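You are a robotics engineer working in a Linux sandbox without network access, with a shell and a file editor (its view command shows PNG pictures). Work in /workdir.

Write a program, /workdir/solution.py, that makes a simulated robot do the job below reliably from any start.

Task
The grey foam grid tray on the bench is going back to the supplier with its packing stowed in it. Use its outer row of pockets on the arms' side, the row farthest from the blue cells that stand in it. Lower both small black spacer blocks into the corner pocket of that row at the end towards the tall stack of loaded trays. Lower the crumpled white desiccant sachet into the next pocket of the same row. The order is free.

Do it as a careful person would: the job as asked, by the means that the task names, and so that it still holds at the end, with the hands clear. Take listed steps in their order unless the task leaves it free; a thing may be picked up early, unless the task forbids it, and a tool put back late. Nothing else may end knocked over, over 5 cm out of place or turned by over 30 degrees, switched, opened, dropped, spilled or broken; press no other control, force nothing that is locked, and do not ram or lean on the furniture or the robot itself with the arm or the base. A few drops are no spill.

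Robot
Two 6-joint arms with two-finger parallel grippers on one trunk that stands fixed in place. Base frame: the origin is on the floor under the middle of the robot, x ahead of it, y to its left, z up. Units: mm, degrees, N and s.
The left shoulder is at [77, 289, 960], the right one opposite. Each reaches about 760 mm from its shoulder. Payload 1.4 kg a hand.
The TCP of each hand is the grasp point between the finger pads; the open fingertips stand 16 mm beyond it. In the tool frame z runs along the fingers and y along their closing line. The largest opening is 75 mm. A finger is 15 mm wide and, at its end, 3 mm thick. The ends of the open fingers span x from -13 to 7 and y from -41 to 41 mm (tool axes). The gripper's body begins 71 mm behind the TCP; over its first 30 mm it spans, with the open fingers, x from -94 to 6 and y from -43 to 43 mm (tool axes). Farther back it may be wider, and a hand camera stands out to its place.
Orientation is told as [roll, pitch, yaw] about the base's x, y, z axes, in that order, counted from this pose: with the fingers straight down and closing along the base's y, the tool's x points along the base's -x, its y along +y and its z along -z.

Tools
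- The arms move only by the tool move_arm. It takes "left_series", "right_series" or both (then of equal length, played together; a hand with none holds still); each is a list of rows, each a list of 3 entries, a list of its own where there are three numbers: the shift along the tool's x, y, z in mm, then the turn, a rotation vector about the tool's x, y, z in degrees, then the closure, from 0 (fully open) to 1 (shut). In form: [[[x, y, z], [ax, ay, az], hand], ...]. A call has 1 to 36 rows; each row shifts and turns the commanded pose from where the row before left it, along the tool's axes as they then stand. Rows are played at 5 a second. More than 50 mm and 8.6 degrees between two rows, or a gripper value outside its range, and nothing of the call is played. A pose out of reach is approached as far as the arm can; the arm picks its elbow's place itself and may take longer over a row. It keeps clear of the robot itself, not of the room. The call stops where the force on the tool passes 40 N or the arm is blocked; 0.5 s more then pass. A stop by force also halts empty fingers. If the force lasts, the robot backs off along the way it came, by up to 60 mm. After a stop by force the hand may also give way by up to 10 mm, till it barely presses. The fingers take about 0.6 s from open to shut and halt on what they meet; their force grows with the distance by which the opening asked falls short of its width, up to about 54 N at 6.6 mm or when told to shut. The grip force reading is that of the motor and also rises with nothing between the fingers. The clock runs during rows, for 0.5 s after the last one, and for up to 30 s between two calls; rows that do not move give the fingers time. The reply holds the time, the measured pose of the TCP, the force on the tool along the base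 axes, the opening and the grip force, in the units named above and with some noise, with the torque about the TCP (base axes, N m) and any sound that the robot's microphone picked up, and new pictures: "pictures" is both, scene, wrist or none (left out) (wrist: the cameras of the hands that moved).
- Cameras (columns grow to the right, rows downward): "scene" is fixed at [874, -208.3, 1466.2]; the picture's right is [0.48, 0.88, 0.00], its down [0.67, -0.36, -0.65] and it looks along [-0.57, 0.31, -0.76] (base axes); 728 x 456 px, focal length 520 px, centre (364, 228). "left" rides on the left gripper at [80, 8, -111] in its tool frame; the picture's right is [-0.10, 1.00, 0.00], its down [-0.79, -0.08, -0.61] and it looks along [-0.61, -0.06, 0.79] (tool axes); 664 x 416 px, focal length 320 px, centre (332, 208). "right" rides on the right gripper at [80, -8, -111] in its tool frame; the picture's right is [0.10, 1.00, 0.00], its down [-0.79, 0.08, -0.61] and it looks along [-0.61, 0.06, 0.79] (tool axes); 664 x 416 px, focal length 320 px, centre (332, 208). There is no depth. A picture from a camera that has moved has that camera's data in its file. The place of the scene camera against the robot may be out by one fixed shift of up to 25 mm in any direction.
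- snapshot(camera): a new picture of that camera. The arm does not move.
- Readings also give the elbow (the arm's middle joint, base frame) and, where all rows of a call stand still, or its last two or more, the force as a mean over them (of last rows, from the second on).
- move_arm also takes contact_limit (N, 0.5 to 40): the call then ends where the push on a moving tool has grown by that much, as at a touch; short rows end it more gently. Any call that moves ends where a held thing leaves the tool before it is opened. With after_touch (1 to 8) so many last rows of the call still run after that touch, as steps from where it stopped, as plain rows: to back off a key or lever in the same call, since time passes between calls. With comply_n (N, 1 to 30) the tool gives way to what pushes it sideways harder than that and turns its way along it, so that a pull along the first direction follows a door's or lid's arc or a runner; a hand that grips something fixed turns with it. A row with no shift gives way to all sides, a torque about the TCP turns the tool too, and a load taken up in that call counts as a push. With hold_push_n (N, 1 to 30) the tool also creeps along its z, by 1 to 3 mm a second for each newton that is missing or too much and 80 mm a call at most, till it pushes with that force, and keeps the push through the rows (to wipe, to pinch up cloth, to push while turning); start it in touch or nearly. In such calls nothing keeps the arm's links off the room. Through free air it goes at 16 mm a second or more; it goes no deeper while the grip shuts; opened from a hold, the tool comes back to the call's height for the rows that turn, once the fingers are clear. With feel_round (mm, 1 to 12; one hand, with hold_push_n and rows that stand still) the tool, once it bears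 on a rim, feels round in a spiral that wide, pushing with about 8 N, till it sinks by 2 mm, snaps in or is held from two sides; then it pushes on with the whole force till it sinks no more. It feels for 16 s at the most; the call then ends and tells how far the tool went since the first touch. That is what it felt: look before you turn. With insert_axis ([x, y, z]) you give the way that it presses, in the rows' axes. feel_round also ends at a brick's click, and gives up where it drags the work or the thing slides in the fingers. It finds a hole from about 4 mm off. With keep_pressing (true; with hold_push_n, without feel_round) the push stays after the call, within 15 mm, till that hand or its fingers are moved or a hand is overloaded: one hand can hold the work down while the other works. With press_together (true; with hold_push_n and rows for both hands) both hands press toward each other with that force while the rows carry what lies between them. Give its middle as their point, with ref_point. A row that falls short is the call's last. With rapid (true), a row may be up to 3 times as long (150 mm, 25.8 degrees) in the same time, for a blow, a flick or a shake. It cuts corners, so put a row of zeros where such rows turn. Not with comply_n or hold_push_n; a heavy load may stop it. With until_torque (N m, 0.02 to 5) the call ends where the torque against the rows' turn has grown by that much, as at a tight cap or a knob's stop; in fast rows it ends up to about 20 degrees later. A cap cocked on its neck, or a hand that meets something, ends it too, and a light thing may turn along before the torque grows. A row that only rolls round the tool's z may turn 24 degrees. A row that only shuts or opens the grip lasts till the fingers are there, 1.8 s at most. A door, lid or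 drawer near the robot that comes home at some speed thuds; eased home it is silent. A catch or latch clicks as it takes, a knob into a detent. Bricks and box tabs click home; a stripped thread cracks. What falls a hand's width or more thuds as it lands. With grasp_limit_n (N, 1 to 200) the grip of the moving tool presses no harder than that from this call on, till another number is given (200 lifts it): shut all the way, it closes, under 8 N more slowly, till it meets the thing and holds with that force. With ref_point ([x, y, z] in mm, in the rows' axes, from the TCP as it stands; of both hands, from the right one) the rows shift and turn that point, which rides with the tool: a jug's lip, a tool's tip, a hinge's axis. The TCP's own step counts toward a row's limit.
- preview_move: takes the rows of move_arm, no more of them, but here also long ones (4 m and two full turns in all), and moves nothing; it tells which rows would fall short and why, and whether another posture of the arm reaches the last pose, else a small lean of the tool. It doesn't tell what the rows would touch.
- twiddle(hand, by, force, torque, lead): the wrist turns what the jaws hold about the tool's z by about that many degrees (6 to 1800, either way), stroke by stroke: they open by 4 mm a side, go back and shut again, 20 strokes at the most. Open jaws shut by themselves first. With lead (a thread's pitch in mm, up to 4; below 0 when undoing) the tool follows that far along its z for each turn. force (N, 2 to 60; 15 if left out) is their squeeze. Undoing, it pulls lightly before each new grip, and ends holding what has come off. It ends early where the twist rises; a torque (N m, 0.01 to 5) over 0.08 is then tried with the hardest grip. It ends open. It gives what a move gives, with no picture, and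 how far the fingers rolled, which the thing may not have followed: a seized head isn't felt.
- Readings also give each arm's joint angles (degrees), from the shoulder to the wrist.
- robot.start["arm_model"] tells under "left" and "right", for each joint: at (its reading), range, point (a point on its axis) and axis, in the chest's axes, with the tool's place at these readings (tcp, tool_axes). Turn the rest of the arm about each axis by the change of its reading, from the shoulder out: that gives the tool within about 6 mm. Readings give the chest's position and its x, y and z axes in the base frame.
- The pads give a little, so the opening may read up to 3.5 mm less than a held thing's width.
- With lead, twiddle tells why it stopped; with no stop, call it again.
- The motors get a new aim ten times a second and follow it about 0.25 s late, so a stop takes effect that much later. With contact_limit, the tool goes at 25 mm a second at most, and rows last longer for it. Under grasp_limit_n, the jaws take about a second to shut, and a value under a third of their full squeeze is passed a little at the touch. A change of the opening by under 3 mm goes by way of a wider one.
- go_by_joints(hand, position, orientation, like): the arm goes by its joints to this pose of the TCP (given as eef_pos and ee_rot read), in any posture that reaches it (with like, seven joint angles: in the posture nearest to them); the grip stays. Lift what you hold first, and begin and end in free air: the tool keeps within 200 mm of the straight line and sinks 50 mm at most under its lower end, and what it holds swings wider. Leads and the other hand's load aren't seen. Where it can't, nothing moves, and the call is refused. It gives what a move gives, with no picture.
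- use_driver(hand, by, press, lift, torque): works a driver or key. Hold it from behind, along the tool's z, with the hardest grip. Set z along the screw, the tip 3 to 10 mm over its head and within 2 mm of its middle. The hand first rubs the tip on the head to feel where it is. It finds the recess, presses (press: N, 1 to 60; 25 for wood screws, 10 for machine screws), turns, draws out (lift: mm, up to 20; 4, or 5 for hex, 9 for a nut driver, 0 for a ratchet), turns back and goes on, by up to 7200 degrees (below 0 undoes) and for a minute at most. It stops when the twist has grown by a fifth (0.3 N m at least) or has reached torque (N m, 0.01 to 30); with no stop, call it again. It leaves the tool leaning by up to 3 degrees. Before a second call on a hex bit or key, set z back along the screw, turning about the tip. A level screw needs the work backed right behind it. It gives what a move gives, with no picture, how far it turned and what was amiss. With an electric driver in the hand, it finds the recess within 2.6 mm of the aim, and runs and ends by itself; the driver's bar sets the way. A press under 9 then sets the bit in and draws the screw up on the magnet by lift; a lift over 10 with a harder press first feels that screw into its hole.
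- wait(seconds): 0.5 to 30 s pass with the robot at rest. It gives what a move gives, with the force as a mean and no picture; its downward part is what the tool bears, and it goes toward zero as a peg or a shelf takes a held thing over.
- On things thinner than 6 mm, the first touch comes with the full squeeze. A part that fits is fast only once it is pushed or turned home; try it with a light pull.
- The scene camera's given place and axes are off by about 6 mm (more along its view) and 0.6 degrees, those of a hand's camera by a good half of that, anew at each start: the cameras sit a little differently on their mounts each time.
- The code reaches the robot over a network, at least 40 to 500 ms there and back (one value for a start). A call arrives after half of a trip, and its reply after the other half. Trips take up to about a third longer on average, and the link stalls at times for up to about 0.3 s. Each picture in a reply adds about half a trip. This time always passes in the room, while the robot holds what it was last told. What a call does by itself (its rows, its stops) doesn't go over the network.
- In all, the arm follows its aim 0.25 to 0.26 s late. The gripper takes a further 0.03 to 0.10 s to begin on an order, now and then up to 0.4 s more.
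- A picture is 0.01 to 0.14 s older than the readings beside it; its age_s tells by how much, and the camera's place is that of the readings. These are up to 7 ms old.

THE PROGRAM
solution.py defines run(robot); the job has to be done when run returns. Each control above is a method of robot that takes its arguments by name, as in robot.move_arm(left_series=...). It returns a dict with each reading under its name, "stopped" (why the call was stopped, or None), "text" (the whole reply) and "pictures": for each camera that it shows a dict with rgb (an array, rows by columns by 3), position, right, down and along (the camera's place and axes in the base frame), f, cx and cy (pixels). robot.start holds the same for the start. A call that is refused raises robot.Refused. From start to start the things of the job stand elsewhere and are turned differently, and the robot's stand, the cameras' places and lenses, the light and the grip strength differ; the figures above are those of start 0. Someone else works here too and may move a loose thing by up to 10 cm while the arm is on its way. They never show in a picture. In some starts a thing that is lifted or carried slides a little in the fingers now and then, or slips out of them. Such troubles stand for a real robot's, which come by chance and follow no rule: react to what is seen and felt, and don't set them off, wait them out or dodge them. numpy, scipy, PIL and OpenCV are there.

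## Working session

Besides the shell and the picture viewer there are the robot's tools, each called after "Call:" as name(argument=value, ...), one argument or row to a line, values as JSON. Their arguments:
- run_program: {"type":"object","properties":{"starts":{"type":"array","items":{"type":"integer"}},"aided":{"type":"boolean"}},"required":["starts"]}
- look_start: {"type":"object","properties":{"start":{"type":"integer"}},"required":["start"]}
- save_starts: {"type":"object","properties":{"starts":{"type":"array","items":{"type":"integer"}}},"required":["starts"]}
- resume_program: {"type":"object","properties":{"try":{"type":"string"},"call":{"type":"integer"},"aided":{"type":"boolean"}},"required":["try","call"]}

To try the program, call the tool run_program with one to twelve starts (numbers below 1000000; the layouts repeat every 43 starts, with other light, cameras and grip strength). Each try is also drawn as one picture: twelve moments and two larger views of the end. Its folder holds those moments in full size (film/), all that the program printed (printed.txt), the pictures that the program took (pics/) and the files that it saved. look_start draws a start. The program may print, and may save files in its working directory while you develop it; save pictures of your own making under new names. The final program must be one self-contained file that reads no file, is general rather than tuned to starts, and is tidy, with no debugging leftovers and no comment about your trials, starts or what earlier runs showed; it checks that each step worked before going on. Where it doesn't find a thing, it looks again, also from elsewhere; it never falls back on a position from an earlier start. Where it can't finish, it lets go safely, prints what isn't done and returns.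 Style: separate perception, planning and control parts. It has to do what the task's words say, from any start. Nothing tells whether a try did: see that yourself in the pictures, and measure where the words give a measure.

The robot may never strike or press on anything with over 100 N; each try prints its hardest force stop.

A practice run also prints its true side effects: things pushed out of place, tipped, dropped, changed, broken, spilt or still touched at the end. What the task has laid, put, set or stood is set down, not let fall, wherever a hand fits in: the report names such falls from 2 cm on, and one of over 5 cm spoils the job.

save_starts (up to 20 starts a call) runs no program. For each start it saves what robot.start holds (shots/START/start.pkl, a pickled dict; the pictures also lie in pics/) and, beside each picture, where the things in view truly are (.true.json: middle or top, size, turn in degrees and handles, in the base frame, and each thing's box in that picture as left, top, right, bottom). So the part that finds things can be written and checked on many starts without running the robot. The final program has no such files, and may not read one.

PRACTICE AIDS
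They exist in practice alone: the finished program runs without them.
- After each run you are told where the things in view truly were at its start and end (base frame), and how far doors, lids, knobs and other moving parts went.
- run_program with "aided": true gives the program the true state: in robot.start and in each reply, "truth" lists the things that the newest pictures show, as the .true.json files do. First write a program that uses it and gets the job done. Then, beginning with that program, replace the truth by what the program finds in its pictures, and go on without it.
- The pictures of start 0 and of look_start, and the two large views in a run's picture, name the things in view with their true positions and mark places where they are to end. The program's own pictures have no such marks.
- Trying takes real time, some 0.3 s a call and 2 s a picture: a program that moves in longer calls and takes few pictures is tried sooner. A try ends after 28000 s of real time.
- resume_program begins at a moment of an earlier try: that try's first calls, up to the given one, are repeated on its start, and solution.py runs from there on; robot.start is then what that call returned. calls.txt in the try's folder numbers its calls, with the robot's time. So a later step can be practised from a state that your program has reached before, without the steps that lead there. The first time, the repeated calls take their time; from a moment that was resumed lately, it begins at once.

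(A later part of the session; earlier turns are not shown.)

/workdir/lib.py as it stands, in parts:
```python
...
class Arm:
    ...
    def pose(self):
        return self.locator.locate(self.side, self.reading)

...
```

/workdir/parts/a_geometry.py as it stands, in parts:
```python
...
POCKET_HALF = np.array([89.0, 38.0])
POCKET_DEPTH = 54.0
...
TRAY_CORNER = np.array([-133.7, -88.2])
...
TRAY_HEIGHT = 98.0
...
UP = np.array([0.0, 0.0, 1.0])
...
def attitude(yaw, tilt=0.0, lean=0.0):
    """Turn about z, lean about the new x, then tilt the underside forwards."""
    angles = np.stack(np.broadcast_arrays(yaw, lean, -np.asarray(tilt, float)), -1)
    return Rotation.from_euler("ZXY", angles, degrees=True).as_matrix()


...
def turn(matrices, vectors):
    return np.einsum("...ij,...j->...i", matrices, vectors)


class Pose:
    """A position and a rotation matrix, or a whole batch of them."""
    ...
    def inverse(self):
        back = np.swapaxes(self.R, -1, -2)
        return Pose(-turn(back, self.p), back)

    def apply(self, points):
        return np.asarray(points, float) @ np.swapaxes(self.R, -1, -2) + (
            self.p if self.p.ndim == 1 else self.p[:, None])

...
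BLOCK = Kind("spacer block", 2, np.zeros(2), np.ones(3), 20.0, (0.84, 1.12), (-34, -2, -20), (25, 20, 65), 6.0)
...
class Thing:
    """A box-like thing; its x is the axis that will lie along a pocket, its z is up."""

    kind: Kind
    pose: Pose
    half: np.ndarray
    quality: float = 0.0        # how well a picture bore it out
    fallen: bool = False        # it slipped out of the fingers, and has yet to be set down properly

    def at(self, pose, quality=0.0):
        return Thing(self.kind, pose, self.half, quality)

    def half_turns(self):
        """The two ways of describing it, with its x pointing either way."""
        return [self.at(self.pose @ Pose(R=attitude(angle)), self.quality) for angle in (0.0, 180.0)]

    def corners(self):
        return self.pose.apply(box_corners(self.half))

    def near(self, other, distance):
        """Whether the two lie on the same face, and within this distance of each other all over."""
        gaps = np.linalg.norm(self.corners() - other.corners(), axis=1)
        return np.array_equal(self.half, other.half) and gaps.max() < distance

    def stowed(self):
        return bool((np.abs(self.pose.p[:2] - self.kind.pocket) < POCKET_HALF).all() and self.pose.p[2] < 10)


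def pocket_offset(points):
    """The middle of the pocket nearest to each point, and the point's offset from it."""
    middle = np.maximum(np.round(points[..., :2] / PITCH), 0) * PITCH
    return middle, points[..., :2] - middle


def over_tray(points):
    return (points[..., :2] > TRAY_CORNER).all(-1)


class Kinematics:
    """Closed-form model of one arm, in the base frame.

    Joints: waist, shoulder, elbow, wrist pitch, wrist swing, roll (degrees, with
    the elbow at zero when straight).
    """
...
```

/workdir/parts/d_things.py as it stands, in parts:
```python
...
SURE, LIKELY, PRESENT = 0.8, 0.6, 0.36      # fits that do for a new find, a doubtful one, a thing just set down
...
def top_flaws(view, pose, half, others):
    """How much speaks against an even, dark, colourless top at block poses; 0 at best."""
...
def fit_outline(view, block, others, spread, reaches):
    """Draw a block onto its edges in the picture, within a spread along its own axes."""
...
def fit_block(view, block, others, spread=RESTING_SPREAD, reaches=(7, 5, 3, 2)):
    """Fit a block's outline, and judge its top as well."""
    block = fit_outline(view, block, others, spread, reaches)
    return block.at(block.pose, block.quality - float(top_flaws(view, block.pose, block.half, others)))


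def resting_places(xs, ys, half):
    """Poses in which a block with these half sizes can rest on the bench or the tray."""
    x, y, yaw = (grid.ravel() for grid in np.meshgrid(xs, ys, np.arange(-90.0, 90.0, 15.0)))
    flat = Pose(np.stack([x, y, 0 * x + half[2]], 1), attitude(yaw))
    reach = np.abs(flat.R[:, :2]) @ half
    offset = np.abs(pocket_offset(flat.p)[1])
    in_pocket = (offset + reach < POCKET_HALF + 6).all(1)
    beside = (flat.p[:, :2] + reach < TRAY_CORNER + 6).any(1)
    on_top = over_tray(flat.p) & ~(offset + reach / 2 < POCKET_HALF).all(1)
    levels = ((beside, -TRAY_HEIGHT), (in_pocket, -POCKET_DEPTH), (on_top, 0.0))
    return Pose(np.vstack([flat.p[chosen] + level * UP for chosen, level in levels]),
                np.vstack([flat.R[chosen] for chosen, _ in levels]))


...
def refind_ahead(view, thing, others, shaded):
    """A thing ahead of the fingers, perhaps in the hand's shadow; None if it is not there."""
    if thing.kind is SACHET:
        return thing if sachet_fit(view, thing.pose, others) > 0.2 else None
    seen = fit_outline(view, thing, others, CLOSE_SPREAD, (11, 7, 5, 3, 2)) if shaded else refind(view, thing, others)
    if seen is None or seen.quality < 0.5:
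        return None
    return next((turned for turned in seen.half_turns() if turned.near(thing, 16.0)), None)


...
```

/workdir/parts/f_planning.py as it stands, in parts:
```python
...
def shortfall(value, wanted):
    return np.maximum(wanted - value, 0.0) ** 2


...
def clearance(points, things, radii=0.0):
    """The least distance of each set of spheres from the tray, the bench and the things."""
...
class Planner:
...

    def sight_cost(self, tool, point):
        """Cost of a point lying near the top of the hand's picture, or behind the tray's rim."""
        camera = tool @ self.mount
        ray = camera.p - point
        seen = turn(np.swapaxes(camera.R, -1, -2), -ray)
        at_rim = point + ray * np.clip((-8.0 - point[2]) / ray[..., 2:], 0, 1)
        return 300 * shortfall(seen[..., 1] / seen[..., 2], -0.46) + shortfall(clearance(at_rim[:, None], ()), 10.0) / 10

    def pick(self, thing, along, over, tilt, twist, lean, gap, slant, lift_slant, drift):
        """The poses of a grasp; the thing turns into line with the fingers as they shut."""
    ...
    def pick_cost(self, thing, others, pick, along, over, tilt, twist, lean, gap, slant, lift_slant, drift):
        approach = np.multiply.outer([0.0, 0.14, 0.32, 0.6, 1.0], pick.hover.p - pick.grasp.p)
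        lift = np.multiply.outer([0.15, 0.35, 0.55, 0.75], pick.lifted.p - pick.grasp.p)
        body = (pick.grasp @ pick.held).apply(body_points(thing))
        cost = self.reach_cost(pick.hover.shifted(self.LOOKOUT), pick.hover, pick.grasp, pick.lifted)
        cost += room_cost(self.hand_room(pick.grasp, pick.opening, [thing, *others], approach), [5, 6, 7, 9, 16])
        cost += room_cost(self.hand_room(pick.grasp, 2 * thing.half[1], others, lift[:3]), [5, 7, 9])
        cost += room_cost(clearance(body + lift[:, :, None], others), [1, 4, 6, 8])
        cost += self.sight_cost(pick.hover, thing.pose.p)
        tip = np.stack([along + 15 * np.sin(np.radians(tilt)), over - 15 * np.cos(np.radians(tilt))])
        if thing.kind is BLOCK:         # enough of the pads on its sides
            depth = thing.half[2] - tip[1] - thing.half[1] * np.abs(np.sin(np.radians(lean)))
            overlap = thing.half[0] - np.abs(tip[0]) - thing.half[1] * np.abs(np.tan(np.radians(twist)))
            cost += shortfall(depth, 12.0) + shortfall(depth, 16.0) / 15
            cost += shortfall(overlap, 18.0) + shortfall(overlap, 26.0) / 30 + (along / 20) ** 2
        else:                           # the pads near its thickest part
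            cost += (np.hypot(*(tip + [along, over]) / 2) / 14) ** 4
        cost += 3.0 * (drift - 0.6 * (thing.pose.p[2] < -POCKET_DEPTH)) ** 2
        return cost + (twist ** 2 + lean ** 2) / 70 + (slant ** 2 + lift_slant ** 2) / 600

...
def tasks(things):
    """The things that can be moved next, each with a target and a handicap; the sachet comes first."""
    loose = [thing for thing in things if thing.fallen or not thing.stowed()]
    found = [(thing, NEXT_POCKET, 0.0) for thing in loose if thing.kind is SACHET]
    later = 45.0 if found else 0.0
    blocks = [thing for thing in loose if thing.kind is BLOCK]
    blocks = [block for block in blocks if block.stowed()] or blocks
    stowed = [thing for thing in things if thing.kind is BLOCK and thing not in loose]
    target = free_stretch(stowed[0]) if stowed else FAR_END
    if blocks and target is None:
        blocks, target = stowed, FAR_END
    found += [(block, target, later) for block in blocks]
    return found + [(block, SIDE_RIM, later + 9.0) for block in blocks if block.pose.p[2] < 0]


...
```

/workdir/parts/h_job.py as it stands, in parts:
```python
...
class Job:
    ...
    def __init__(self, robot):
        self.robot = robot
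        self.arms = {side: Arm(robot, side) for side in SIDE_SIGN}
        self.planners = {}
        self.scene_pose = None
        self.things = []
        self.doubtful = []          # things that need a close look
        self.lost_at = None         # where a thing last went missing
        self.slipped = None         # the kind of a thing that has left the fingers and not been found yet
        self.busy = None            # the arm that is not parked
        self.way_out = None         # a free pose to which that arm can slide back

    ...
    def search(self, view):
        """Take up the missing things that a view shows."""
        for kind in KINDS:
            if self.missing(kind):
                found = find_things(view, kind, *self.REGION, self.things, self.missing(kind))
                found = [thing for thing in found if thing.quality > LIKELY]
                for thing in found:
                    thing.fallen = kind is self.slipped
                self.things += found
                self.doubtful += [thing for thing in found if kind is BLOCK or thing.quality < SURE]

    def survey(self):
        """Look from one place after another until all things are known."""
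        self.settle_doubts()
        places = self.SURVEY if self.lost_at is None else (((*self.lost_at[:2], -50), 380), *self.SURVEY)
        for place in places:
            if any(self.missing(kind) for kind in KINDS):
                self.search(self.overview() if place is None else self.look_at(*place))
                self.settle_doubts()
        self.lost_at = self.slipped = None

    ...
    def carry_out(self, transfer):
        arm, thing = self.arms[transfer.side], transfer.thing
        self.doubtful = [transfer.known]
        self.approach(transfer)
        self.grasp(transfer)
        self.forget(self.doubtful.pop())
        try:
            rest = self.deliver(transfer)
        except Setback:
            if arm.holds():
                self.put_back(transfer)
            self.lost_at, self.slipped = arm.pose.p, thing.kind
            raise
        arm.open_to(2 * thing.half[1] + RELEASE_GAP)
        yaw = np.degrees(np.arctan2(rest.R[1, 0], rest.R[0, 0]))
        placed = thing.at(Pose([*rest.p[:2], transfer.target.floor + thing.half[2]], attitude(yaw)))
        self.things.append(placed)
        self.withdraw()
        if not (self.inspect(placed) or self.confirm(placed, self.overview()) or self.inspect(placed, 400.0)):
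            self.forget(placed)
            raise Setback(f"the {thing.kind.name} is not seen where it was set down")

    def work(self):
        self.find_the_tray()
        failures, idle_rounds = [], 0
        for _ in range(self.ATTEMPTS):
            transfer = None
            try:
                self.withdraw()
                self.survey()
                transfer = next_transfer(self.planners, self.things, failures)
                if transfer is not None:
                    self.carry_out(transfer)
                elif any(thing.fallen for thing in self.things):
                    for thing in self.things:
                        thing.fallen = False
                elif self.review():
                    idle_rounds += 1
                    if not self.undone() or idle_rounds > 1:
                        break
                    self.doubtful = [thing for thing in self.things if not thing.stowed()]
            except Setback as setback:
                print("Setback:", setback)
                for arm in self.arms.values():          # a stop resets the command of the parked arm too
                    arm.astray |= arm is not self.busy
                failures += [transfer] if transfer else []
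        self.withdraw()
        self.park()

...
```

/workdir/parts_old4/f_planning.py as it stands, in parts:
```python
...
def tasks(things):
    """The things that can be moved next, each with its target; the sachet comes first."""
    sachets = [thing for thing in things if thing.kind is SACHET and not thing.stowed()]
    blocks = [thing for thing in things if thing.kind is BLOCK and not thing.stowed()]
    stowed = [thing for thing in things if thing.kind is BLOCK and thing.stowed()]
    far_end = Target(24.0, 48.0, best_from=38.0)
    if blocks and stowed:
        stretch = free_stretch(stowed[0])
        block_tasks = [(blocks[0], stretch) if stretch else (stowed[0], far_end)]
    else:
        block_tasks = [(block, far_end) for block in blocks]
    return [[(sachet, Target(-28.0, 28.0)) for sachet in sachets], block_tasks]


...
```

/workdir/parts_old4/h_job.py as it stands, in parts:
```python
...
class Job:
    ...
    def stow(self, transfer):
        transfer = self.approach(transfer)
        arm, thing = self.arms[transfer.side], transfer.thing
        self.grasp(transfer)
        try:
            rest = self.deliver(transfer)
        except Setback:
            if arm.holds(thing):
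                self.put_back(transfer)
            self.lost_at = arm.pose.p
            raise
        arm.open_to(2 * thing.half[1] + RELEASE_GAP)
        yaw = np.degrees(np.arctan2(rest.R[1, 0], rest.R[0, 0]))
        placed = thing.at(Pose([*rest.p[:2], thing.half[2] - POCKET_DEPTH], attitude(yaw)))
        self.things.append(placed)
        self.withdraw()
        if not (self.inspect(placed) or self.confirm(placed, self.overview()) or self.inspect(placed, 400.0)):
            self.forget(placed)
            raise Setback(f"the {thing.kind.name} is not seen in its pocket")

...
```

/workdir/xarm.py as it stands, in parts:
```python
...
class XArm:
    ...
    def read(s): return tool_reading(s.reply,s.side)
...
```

```bash
cd /workdir && python3 - <<'EOF'
def sub(f,a,b):
    s=open('parts/'+f).read(); assert s.count(a)==1,(f,a,s.count(a)); open('parts/'+f,'w').write(s.replace(a,b))
sub('a_geometry.py','''    fallen: bool = False        # it slipped out of the fingers, and has yet to be set down properly
''','')
sub('a_geometry.py','''def over_tray(points):
    return (points[..., :2] > TRAY_CORNER).all(-1)
''','''def over_tray(points):
    return (points[..., :2] > TRAY_CORNER).all(-1)


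def ground_level(points):
    """The height of the bench, rim or pocket floor under each point."""
    over_pocket = (np.abs(pocket_offset(points)[1]) < POCKET_HALF).all(-1)
    return np.where(over_tray(points), -POCKET_DEPTH * over_pocket, -TRAY_HEIGHT)
''')
sub('d_things.py','''    flat = Pose(np.stack([x, y, 0 * x + half[2]], 1), attitude(yaw))
    reach = np.abs(flat.R[:, :2]) @ half
    offset = np.abs(pocket_offset(flat.p)[1])
    in_pocket = (offset + reach < POCKET_HALF + 6).all(1)
    beside = (flat.p[:, :2] + reach < TRAY_CORNER + 6).any(1)
    on_top = over_tray(flat.p) & ~(offset + reach / 2 < POCKET_HALF).all(1)
    levels = ((beside, -TRAY_HEIGHT), (in_pocket, -POCKET_DEPTH), (on_top, 0.0))
    return Pose(np.vstack([flat.p[chosen] + level * UP for chosen, level in levels]),
                np.vstack([flat.R[chosen] for chosen, _ in levels]))
''','''    level = ground_level(np.stack([x, y], 1))
    poses = Pose(np.stack([x, y, level + half[2]], 1), attitude(yaw))
    reach = np.abs(poses.R[:, :2]) @ half
    in_pocket = (np.abs(pocket_offset(poses.p)[1]) + reach < POCKET_HALF + 6).all(1)
    beside = (poses.p[:, :2] + reach < TRAY_CORNER + 6).any(1)
    return poses[in_pocket | beside | (level == 0)]
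''')
sub('d_things.py','''    """Fit a block's outline, and judge its top as well."""
    block = fit_outline(view, block, others, spread, reaches)
    return block.at(block.pose, block.quality - float(top_flaws(view, block.pose, block.half, others)))
''','''    """Fit a block's outline, and judge its top and whether anything bears it."""
    block = fit_outline(view, block, others, spread, reaches)
    afloat = block.pose.p[2] - block.half[2] > ground_level(block.corners() / 8 + block.pose.p * 7 / 8).max() + 20
    return block.at(block.pose, block.quality - float(top_flaws(view, block.pose, block.half, others)) - afloat)
''')
sub('d_things.py','''    if seen is None or seen.quality < 0.5:
''','''    if seen is None or seen.quality < (PRESENT if thing.stowed() else 0.5):
''')
sub('f_planning.py','''        cost += self.sight_cost(pick.hover, thing.pose.p)
''','''        cost += self.sight_cost(pick.hover, thing)
''')
sub('f_planning.py','''    def sight_cost(self, tool, point):
        """Cost of a point lying near the top of the hand's picture, or behind the tray's rim."""
        camera = tool @ self.mount
        ray = camera.p - point
        seen = turn(np.swapaxes(camera.R, -1, -2), -ray)
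        at_rim = point + ray * np.clip((-8.0 - point[2]) / ray[..., 2:], 0, 1)
        return 300 * shortfall(seen[..., 1] / seen[..., 2], -0.46) + shortfall(clearance(at_rim[:, None], ()), 10.0) / 10
''','''    def sight_cost(self, tool, thing):
        """Cost of a thing lying near the top of the hand's picture, or its near half behind the tray."""
        camera = tool @ self.mount
        seen = (camera.inverse() @ thing.pose).p
        point = thing.pose.apply(thing.half * [-0.5, 0.0, 0.0])
        ray = camera.p - point
        at_rim = point + ray * np.clip((-8.0 - point[2]) / ray[..., 2:], 0, 1)
        hidden = shortfall(clearance(at_rim[:, None], ()), 10.0) / 10
        return hidden + 300 * shortfall(seen[..., 1] / seen[..., 2], -0.46)
''')
sub('f_planning.py','''if thing.fallen or not thing.stowed()]''','''if not thing.stowed()]''')
sub('f_planning.py','''    blocks = [block for block in blocks if block.stowed()] or blocks
    stowed = [thing for thing in things if thing.kind is BLOCK and thing not in loose]
''','''    stowed = [thing for thing in things if thing.kind is BLOCK and thing.stowed()]
''')
sub('h_job.py','''        self.slipped = None         # the kind of a thing that has left the fingers and not been found yet
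''','')
sub('h_job.py','''                for thing in found:
                    thing.fallen = kind is self.slipped
''','')
sub('h_job.py','self.lost_at = self.slipped = None','self.lost_at = None')
sub('h_job.py','self.lost_at, self.slipped = arm.pose.p, thing.kind','self.lost_at = arm.pose.p')
sub('h_job.py','''                elif any(thing.fallen for thing in self.things):
                    for thing in self.things:
                        thing.fallen = False
''','')
EOF
./build.sh dev; cat parts/b_vision.py parts/c_locator.py
```

```text
# ======================================================================
# Perception
# ======================================================================

class View:
    """A picture with its camera; `pose` has the columns right, down and along."""

    def __init__(self, picture, pose=None):
        self.rgb = np.asarray(picture["rgb"], np.float32)
        self.shade = cv2.GaussianBlur(np.log(self.rgb.mean(2) + 8.0), (0, 0), 0.6)
        self.white = float(np.percentile(self.shade[::4, ::4], 90))
        tint = cv2.GaussianBlur(np.log((self.rgb[..., 2] + 8.0) / (self.rgb[..., 0] + 8.0)), (0, 0), 1.0)
        self.tint = tint - np.median(tint[self.shade > self.white - 0.2])       # above zero: bluish
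        self.cells = cv2.dilate(cv2.erode(np.float32(self.tint > 0.35), np.ones((9, 9))), np.ones((15, 15)))
        self.focal = float(picture["f"])
        self.centre = np.array([picture["cx"], picture["cy"]], float)
        axes = np.stack([picture["right"], picture["down"], picture["along"]], 1)
        self.stated = Pose(picture["position"], Rotation.from_matrix(axes).as_matrix())
        self.pose = pose or self.stated
        self.blind = np.zeros(self.shade.shape, np.float32)     # 1 where the hand is in the way

    def project(self, points, pose=None):
        """Pixels of points; those behind the lens land far outside the picture."""
        pose = pose or self.pose
        local = (np.asarray(points, float) - pose.p) @ pose.R
        pixels = self.centre + self.focal * local[..., :2] / np.maximum(local[..., 2:], 5.0)
        return np.where(local[..., 2:] > 5.0, pixels, -1e4)

    def rays(self, pixels):
        plane = (np.asarray(pixels, float) - self.centre) / self.focal
        return unit(np.concatenate([plane, np.ones_like(plane[..., :1])], -1)) @ self.pose.R.T

    def sample(self, image, pixels, outside=0.0):
        """Bilinear values of an image at an array of pixels of any shape."""
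        flat = (np.asarray(pixels).reshape(-1, 2) - 0.5).astype(np.float32)
        count = len(flat)
        padded = np.zeros((count // 1024 + 1, 1024, 2), np.float32)
        padded.reshape(-1, 2)[:count] = flat
        values = cv2.remap(image, padded, None, cv2.INTER_LINEAR,
                           borderMode=cv2.BORDER_CONSTANT, borderValue=outside)
        return values.reshape((-1,) + image.shape[2:])[:count].reshape(pixels.shape[:-1] + image.shape[2:])

    def sees(self, pixels):
        return self.sample(self.blind, pixels, outside=1.0) < 0.01

    def paint(self, image, points, value=1.0, pose=None, grow=0):
        """Fill the outline of a convex solid."""
        pixels = self.project(points, pose)
        pixels = pixels[pixels[:, 0] > -9e3]
        if len(pixels) >= 3:
            hull = cv2.convexHull(np.round(pixels - 0.5).astype(np.int32))
            cv2.fillConvexPoly(image, hull, value)
            if grow:
                cv2.polylines(image, [hull], True, value, 2 * grow + 1)


@dataclass
class Edges:
    """Short straight pieces of a model's outline."""

    middle: np.ndarray
    half: np.ndarray
    bright: np.ndarray      # direction towards the brighter side
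    either: np.ndarray      # true where either side may be the brighter one

    @classmethod
    def along(cls, lines, length):
        """Cut lines (start, end, bright side, either) into pieces of about this length."""
        pieces = []
        for start, end, bright, either in lines:
            start, run = np.array(start, float), np.subtract(end, start)
            count = max(1, round(np.linalg.norm(run) / length))
            pieces += [(start + run * (k + 0.5) / count, run * 0.42 / count, bright, either)
                       for k in range(count)]
        return cls(*(np.array(column) for column in zip(*pieces)))

    def moved(self, pose):
        return Edges(pose.apply(self.middle), self.half @ pose.R.T, self.bright @ pose.R.T, self.either)

    def __getitem__(self, index):
        return Edges(self.middle[index], self.half[index], self.bright[index], self.either[index])


def mouth_lines(row, column):
    (x, y), (length, width), (mx, my) = MOUTH_HALF, POCKET_HALF, PITCH * (row, column)
    sides = [((mx - length, my + s * y, 0), (mx + length, my + s * y, 0), (0, s, 0), False) for s in (-1, 1)]
    ends = [((mx + s * x, my - width, 0), (mx + s * x, my + width, 0), (s, 0, 0), False) for s in (-1, 1)]
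    return sides + ends


def tray_edges():
    """The mouths of the pockets and the two near outer edges of the tray's top."""
    lines = [line for cell in np.ndindex(*GRID) for line in mouth_lines(*cell)]
    cx, cy = TRAY_CORNER
    lines.append(((cx, cy + 18, -2), (cx, cy + 1000, -2), (1, 0, 0), True))
    lines.append(((cx + 18, cy, -2), (cx + 900, cy, -2), (0, 1, 0), True))
    return Edges.along(lines, 26.0)


def finger_edges():
    """The outline of the open fingers as the hand's own camera sees it."""
    lines = []
    for s in (-1, 1):
        outer = [(FINGER_FRONT, s * (FULL_OPENING / 2 + thick), z) for z, thick, _ in FINGER_PROFILE[:8]]
        inner = [(back, s * FULL_OPENING / 2, z) for z, _, back in FINGER_PROFILE[:6]]
        lines += [(a, b, (0, s, 0), False) for a, b in zip(outer, outer[1:])]
        lines += [(a, b, (0, -s, 0), False) for a, b in zip(inner, inner[1:])]
        lines.append((outer[0], (FINGER_FRONT,) + inner[0][1:], (0, 0, 1), False))
    return Edges.along(lines, 100.0)


TRAY_EDGES = tray_edges()
FINGER_EDGES = finger_edges()


@dataclass
class Match:
    """Result of aligning a model: the nudge found, its covariance and its support."""

    change: np.ndarray
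    covariance: np.ndarray
    support: float          # weighted count of pieces that lie on an edge of the picture
    share: float            # their part of all pieces in view


def trace_edges(view, edges, reach, softness):
    """For each piece in view, the strongest step across it within `reach` pixels."""
    ends = view.project(np.stack([edges.middle - edges.half, edges.middle + edges.half], 1))
    middle = view.project(edges.middle)
    run = ends[:, 1] - ends[:, 0]
    usable = view.sees(ends).all(1) & view.sees(middle) & (np.linalg.norm(run, axis=1) > 2.5)
    index = np.flatnonzero(usable)
    ends, middle, run = ends[index], middle[index], run[index]
    normal = unit(run[:, ::-1] * [-1, 1])
    scale = ((view.project(edges.middle[index] + edges.bright[index]) - middle) * normal).sum(1)
    normal *= np.where(scale < 0, -1.0, 1.0)[:, None]
    grain = np.clip(np.abs(scale) * softness, 1.0, 4.0)
    span = np.maximum(reach * np.clip(np.abs(scale) * softness, 1.0, 3.0), 2.0 * grain)
    steps = np.linspace(-1, 1, int(np.clip(3 * reach, 8, 32)) | 1)
    line = ends[:, :1] + run[:, None] * np.linspace(0, 1, 10)[:, None]

    def profile(shift):
        offsets = (span[:, None] * steps + shift[:, None])[..., None] * normal[:, None]
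        return view.sample(view.shade, line[:, None] + offsets[:, :, None], np.nan).mean(2)

    contrast = np.nan_to_num(profile(grain) - profile(-grain))
    contrast = np.where(edges.either[index, None], np.abs(contrast), contrast)
    peak = np.argmax((contrast * np.exp(-0.5 * steps ** 2))[:, 1:-1], 1) + 1
    before, at, after = (contrast[np.arange(len(peak)), peak + k] for k in (-1, 0, 1))
    fraction = np.clip(0.5 * (before - after) / np.minimum(before - 2 * at + after, -1e-6), -1, 1)
    offset = span * (steps[peak] + fraction * (steps[1] - steps[0]))
    weight = np.clip((at - 0.03) / 0.1, 0, 1)
    return index, middle + offset[:, None] * normal, normal, weight, grain


def align(view, edges, pivot, covariance, reaches, start=None, softness=0.6):
    """Nudge a model about a pivot, within a prior covariance, onto the picture's edges."""
    change = np.zeros(6) if start is None else np.array(start, float)
    prior = information = np.linalg.inv(covariance)
    centred = edges.moved(Pose(-pivot))
    support = share = 0.0
    for reach in reaches:
        placed = centred.moved(Pose(pivot).nudged(change))
        index, found, normal, weight, grain = trace_edges(view, placed, reach, softness)
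        if len(index) < 4:
            return Match(np.zeros(6), covariance, 0.0, 0.0)
        tolerance = grain * max(0.6, reach / 5)
        for _ in range(4):
            arm = centred.middle[index] @ rotation(change[3:]).T
            points = pivot + change[:3] + arm
            local = (points - view.pose.p) @ view.pose.R
            slope = np.column_stack([normal, -(normal * local[:, :2]).sum(1) / local[:, 2]])
            slope = (view.focal * slope / local[:, 2:]) @ view.pose.R.T
            jacobian = np.hstack([slope, np.radians(np.cross(arm, slope))])
            miss = ((found - view.project(points)) * normal).sum(1)
            trust = weight / (tolerance ** 2 + miss ** 2) / 4
            information = prior + jacobian.T @ (jacobian * trust[:, None])
            change = change + np.linalg.solve(information, jacobian.T @ (trust * miss) - prior @ change)
        support = float((weight * np.exp(-0.5 * (miss / (0.8 * grain)) ** 2)).sum())
        share = support / len(index)
    return Match(change, np.linalg.inv(information), support, share)


def register(view, anchor, covariance, seeds):
    """Place a camera against the tray.

    `anchor` is a pose fixed to the camera, uncertain by `covariance`; `seeds` are
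    nudges of it to start from.  Returns the best match as a nudge of the anchor.
    """
    def opposite(change):
        """Moving the anchor one way looks like moving the tray the other way."""
        return np.concatenate([-rotation(-change[3:]) @ change[:3], -change[3:]])

    spread = np.sqrt(np.diag(covariance))
    widest = view.focal * np.radians(spread[3:].max()) + 2.0 * spread[:3].max()
    reaches = [r for r in (11, 7) if r < 1.3 * widest] + [5, 3, 2]
    prior = np.linalg.inv(covariance)
    edges = TRAY_EDGES[unit(view.pose.p - TRAY_EDGES.middle)[:, 2] > 0.2]      # grazing views mislead
    matches = []
    for seed in seeds:
        matches.append(align(view, edges, anchor.p, covariance, reaches, opposite(seed)))
        best = max(matches, key=lambda m: m.support - 0.25 * m.change @ prior @ m.change)
        if len(matches) >= 5 and best.share > 0.65:
            break
    best.change = opposite(best.change)
    return best


def search_tray(view, turns):
    """Likely tray poses in the base frame, best first, by correlating plan views.

    `turns` are trial rotations of the camera.  Each result is the tray pose as it
    would be with the camera as stated.
    """
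    cell = 5.0
    xs, ys = np.arange(0.0, 1500.0, cell), np.arange(-550.0, 1100.0, cell)
    plane = np.stack(np.broadcast_arrays(xs[:, None], ys, RIM_ABOVE_FLOOR), -1)
    corner = TRAY_CORNER - 10
    templates = np.zeros((4, 140, 150), np.float32)
    for along in np.linspace(-1, 1, 5):
        cells = np.round(((TRAY_EDGES.middle + along * TRAY_EDGES.half)[:, :2] - corner) / cell).astype(int)
        for (i, j), bright, either in zip(cells, TRAY_EDGES.bright, TRAY_EDGES.either):
            if i < templates.shape[1] and j < templates.shape[2]:
                axis = int(bright[1] != 0)
                templates[axis + 2 * either, i, j] = bright[axis]
    found = []
    for spin in turns:
        pose = Pose(view.stated.p, rotation(spin) @ view.stated.R)
        pixels = view.project(plane, pose)
        seen = cv2.erode(view.sees(pixels).astype(np.float32), np.ones((5, 5)))
        plan = cv2.GaussianBlur(view.sample(view.shade, pixels), (0, 0), 0.8)
        slopes = [np.tanh(np.gradient(plan, axis=axis) / 0.05) * seen for axis in (0, 1)]
        slopes = [a * np.clip(1.2 - np.abs(b), 0, 1) for a, b in (slopes, slopes[::-1])]
        layers = slopes + [np.abs(slope) for slope in slopes] + [seen]
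        kernels = list(templates) + [-0.15 * np.abs(templates).sum(0)]
        score = sum(cv2.matchTemplate(cv2.GaussianBlur(layer.astype(np.float32), (0, 0), 0.8), kernel, cv2.TM_CCORR)
                    for layer, kernel in zip(layers, kernels))
        for _ in range(2):
            i, j = np.unravel_index(np.argmax(score), score.shape)
            tray = Pose([xs[i] - corner[0], ys[j] - corner[1], RIM_ABOVE_FLOOR])
            found.append((score[i, j], view.stated @ pose.inverse() @ tray))
            score[max(i - 8, 0):i + 9, max(j - 8, 0):j + 9] = -np.inf
    return [tray for _, tray in sorted(found, key=lambda item: -item[0])]


def lock_on_grid(view, turns):
    """Set a camera's pose against the pocket grid, up to whole pockets; true if that worked."""
    covariance = np.diag(np.array([8.0, 8.0, 15.0, 2.0, 2.0, 2.0]) ** 2)
    results = []
    for tray in search_tray(view, turns)[:5]:
        view.pose = tray.inverse() @ view.stated
        along = view.pose.R[:, 2]
        focus = Pose(view.pose.p - along * view.pose.p[2] / min(along[2], -0.3))
        match = register(view, focus, covariance, [np.zeros(6)])
        results.append((match, focus.nudged(match.change) @ focus.inverse() @ view.pose))
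    match, view.pose = max(results, key=lambda result: result[0].support * result[0].share)
    return match.support > 30 and match.share > 0.4


def corner_evidence(view):
    """For a camera locked on the grid: how well each pocket passes as the corner one."""
    rows, columns = range(-2, 4), range(-4, 8)
    seen = np.zeros((len(rows), len(columns)))
    for i, j in np.ndindex(*seen.shape):
        edges = Edges.along(mouth_lines(rows[i], columns[j]), 26.0)
        index, found, normal, weight, grain = trace_edges(view, edges, 3, 0.6)
        miss = ((found - view.project(edges.middle[index])) * normal).sum(1)
        seen[i, j] = (weight * np.exp(-0.5 * (miss / grain) ** 2) - 0.35).sum()
    beyond = seen[::-1, ::-1].cumsum(0).cumsum(1)[::-1, ::-1]
    offsets = [(*(PITCH * (row, column)), 0.0) for row in rows for column in columns]
    return np.array(offsets), beyond.ravel() - beyond.max()


def find_tray(views, anchors):
    """The tray's pose in the base frame by a vote of cameras, or None if it stays in doubt.

    Each view is locked on the grid and its anchor is the point near which its stated
    pose is best.  The views' poses end up in the tray frame.
    """
    ballots = []
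    for view, anchor in zip(views, anchors):
        offsets, evidence = corner_evidence(view)
        placed = (view.pose @ view.stated.inverse()).apply(anchor)
        ballots.append((anchor - placed + offsets, offsets, evidence))
    if not ballots:
        return None
    origins = np.vstack([origin for origin, _, _ in ballots])
    votes = np.zeros(len(origins))
    for origin, _, evidence in ballots:
        gaps = np.linalg.norm(origins[:, None, :2] - origin[:, :2], axis=-1)
        votes += np.where(gaps.min(1) < 50, np.maximum(evidence[gaps.argmin(1)], -25), -25)
    best = origins[votes.argmax()]
    rivals = np.linalg.norm(origins[:, :2] - best[:2], axis=1) > 70
    if votes.max() - votes[rivals].max() < 4:
        return None
    agreed = []
    for view, (origin, offsets, _) in zip(views, ballots):
        nearest = np.linalg.norm(origin - best, axis=1).argmin()
        view.pose = view.pose.shifted(-offsets[nearest])
        agreed += [origin[nearest, :2]] * bool(np.linalg.norm((origin[nearest] - best)[:2]) < 50)
    return Pose([*np.mean(agreed, 0), RIM_ABOVE_FLOOR])


def blind_to_hand(view, mount, opening):
    """Mark the pixels that the fingers and their carriage cover."""
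    for s in (-1, 1):
        sections = [[(x, s * (opening / 2 + y), z) for x in (FINGER_FRONT, back) for y in (0, thick)]
                    for z, thick, back in FINGER_PROFILE]
        for upper, lower in zip(sections, sections[1:]):
            view.paint(view.blind, upper + lower, pose=mount, grow=4)
    carriage = [(x, y, z) for x in (FINGER_FRONT + 2, -60) for y in (-62, 62) for z in (-61, -100)]
    view.paint(view.blind, carriage, pose=mount, grow=4)


def blind_to_arms(view, tools, frame):
    """Mark the pixels that the arms cover in a fixed camera; `frame` is the base's pose."""
    for side, tool in tools.items():
        kinematics = Kinematics(side)
        joints = kinematics.chain(kinematics.joints(tool)[0])[1]
        for start, end in zip(joints, joints[1:]):
            view.paint(view.blind, frame.apply(np.vstack([box_corners(48.0) + start, box_corners(48.0) + end])))
        view.paint(view.blind, (frame @ tool).apply(box_corners([70, 80, 100]) + [-40, 0, -70]))
        view.paint(view.blind, (frame @ tool).apply(box_corners([60, 30, 30]) + [50, 0, -111]))


def calibrate_mount(view, mount):
    """The camera's true pose in the tool frame, from the open fingers in its picture."""
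    view.pose = mount
    spread = np.array([3.0, 3.0, 3.0, 0.35, 0.35, 0.35])
    match = align(view, FINGER_EDGES, mount.p, np.diag(spread ** 2), (11, 7, 5, 3, 2), softness=0.3)
    fingers = Pose(mount.p).nudged(match.change) @ Pose(-mount.p)
    return fingers.inverse() @ mount


class Locator:
    """Where the hands truly are in the tray frame: a Kalman filter over the readings' errors.

    The state holds the error of the tray's pose and, for each arm, an offset and a
    slope for each joint and a local rest that fades as the hand moves on.
    """

    TRAY_SPREAD = [12.0, 12.0, 4.0, 1.5]
    JOINT_SPREAD = [0.8, 2.0, 2.5, 3.0, 2.2, 2.5] + [1.2] * 6
    LOCAL_SPREAD = np.array([2.0, 2.0, 2.0, 0.3, 0.3, 0.3])
    LOCAL_RANGE = 300.0
    MIDDLE = np.array([0.0, 35.0, 60.0, 60.0, 0.0, 0.0])

    def __init__(self, tray, readings):
        self.tray = tray
        self.kinematics = {side: Kinematics(side) for side in SIDE_SIGN}
        self.slots = {"right": slice(4, 22), "left": slice(22, 40)}
        self.last_fix = dict(readings)
        self.state = np.zeros(40)
        self.covariance = np.diag(np.square(self.TRAY_SPREAD + 2 * (self.JOINT_SPREAD + list(self.LOCAL_SPREAD))))
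        for side, read in readings.items():             # the fingertips are only some mm off
            effect = self._effect(side, read)[:3]
            effect[:, :4] = 0
            spread = effect @ self.covariance
            self.covariance -= spread.T @ np.linalg.solve(spread @ effect.T + 49.0 * np.eye(3), spread)

    def _effect(self, side, read):
        """How the state shows as a nudge of the tool."""
        angles = self.kinematics[side].joints(read)[0]
        jacobian = self.kinematics[side].jacobian(angles)
        effect = np.zeros((6, 40))
        effect[:3, :3] = np.eye(3)
        effect[:, 3] = [*np.radians(np.cross(UP, read.p - self.tray.p)), *UP]
        effect[:, self.slots[side]] = np.hstack([jacobian, jacobian * np.radians(angles - self.MIDDLE), np.eye(6)])
        return effect

    def _carried(self, side, read):
        """The state and its covariance as they hold at this reading."""
        travel = np.linalg.norm(self.last_fix[side].change_to(read) * [1, 1, 1, 3, 3, 3])
        kept = np.exp(-(travel + 10.0) / self.LOCAL_RANGE)
        local = slice(self.slots[side].stop - 6, self.slots[side].stop)
        scale, noise = np.ones(40), np.zeros(40)
        scale[local], noise[local] = kept, (1 - kept ** 2) * self.LOCAL_SPREAD ** 2
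        return scale * self.state, np.outer(scale, scale) * self.covariance + np.diag(noise)

    def tray_pose(self):
        """The tray in the base frame, by the best knowledge."""
        return self.tray @ Pose(self.state[:3], rotation(self.state[3] * UP)).inverse()

    def locate(self, side, read):
        """The true pose that goes with a reading."""
        error = self._effect(side, read) @ self._carried(side, read)[0]
        return (self.tray.inverse() @ read).nudged(error)

    def aim(self, side, true):
        """The reading that goes with a true pose."""
        read = self.tray @ true
        for _ in range(4):
            read = read.nudged(self.locate(side, read).change_to(true))
        return read

    def fix(self, side, read, view, mount, guess=None):
        """Learn from a hand camera's picture and set its pose; true if the tray was matched."""
        state, covariance = self._carried(side, read)
        effect = self._effect(side, read)
        expected = effect @ covariance @ effect.T
        tool = self.locate(side, read)
        view.pose = tool @ mount
        seeds = np.random.default_rng(0).multivariate_normal(np.zeros(6), expected, 30)
        seeds[0] = 0
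        if guess is not None:
            seeds[1] = tool.change_to(guess @ mount.inverse())
        match = register(view, tool, expected, seeds)
        if match.support < 10 or match.share < 0.45 or match.change @ np.linalg.solve(expected, match.change) > 45:
            return False
        gain = np.linalg.solve(expected, effect @ covariance).T
        self.state = state + gain @ match.change
        self.covariance = covariance - gain @ (expected - match.covariance) @ gain.T
        self.last_fix[side] = read
        view.pose = self.locate(side, read) @ mount
        return True
```

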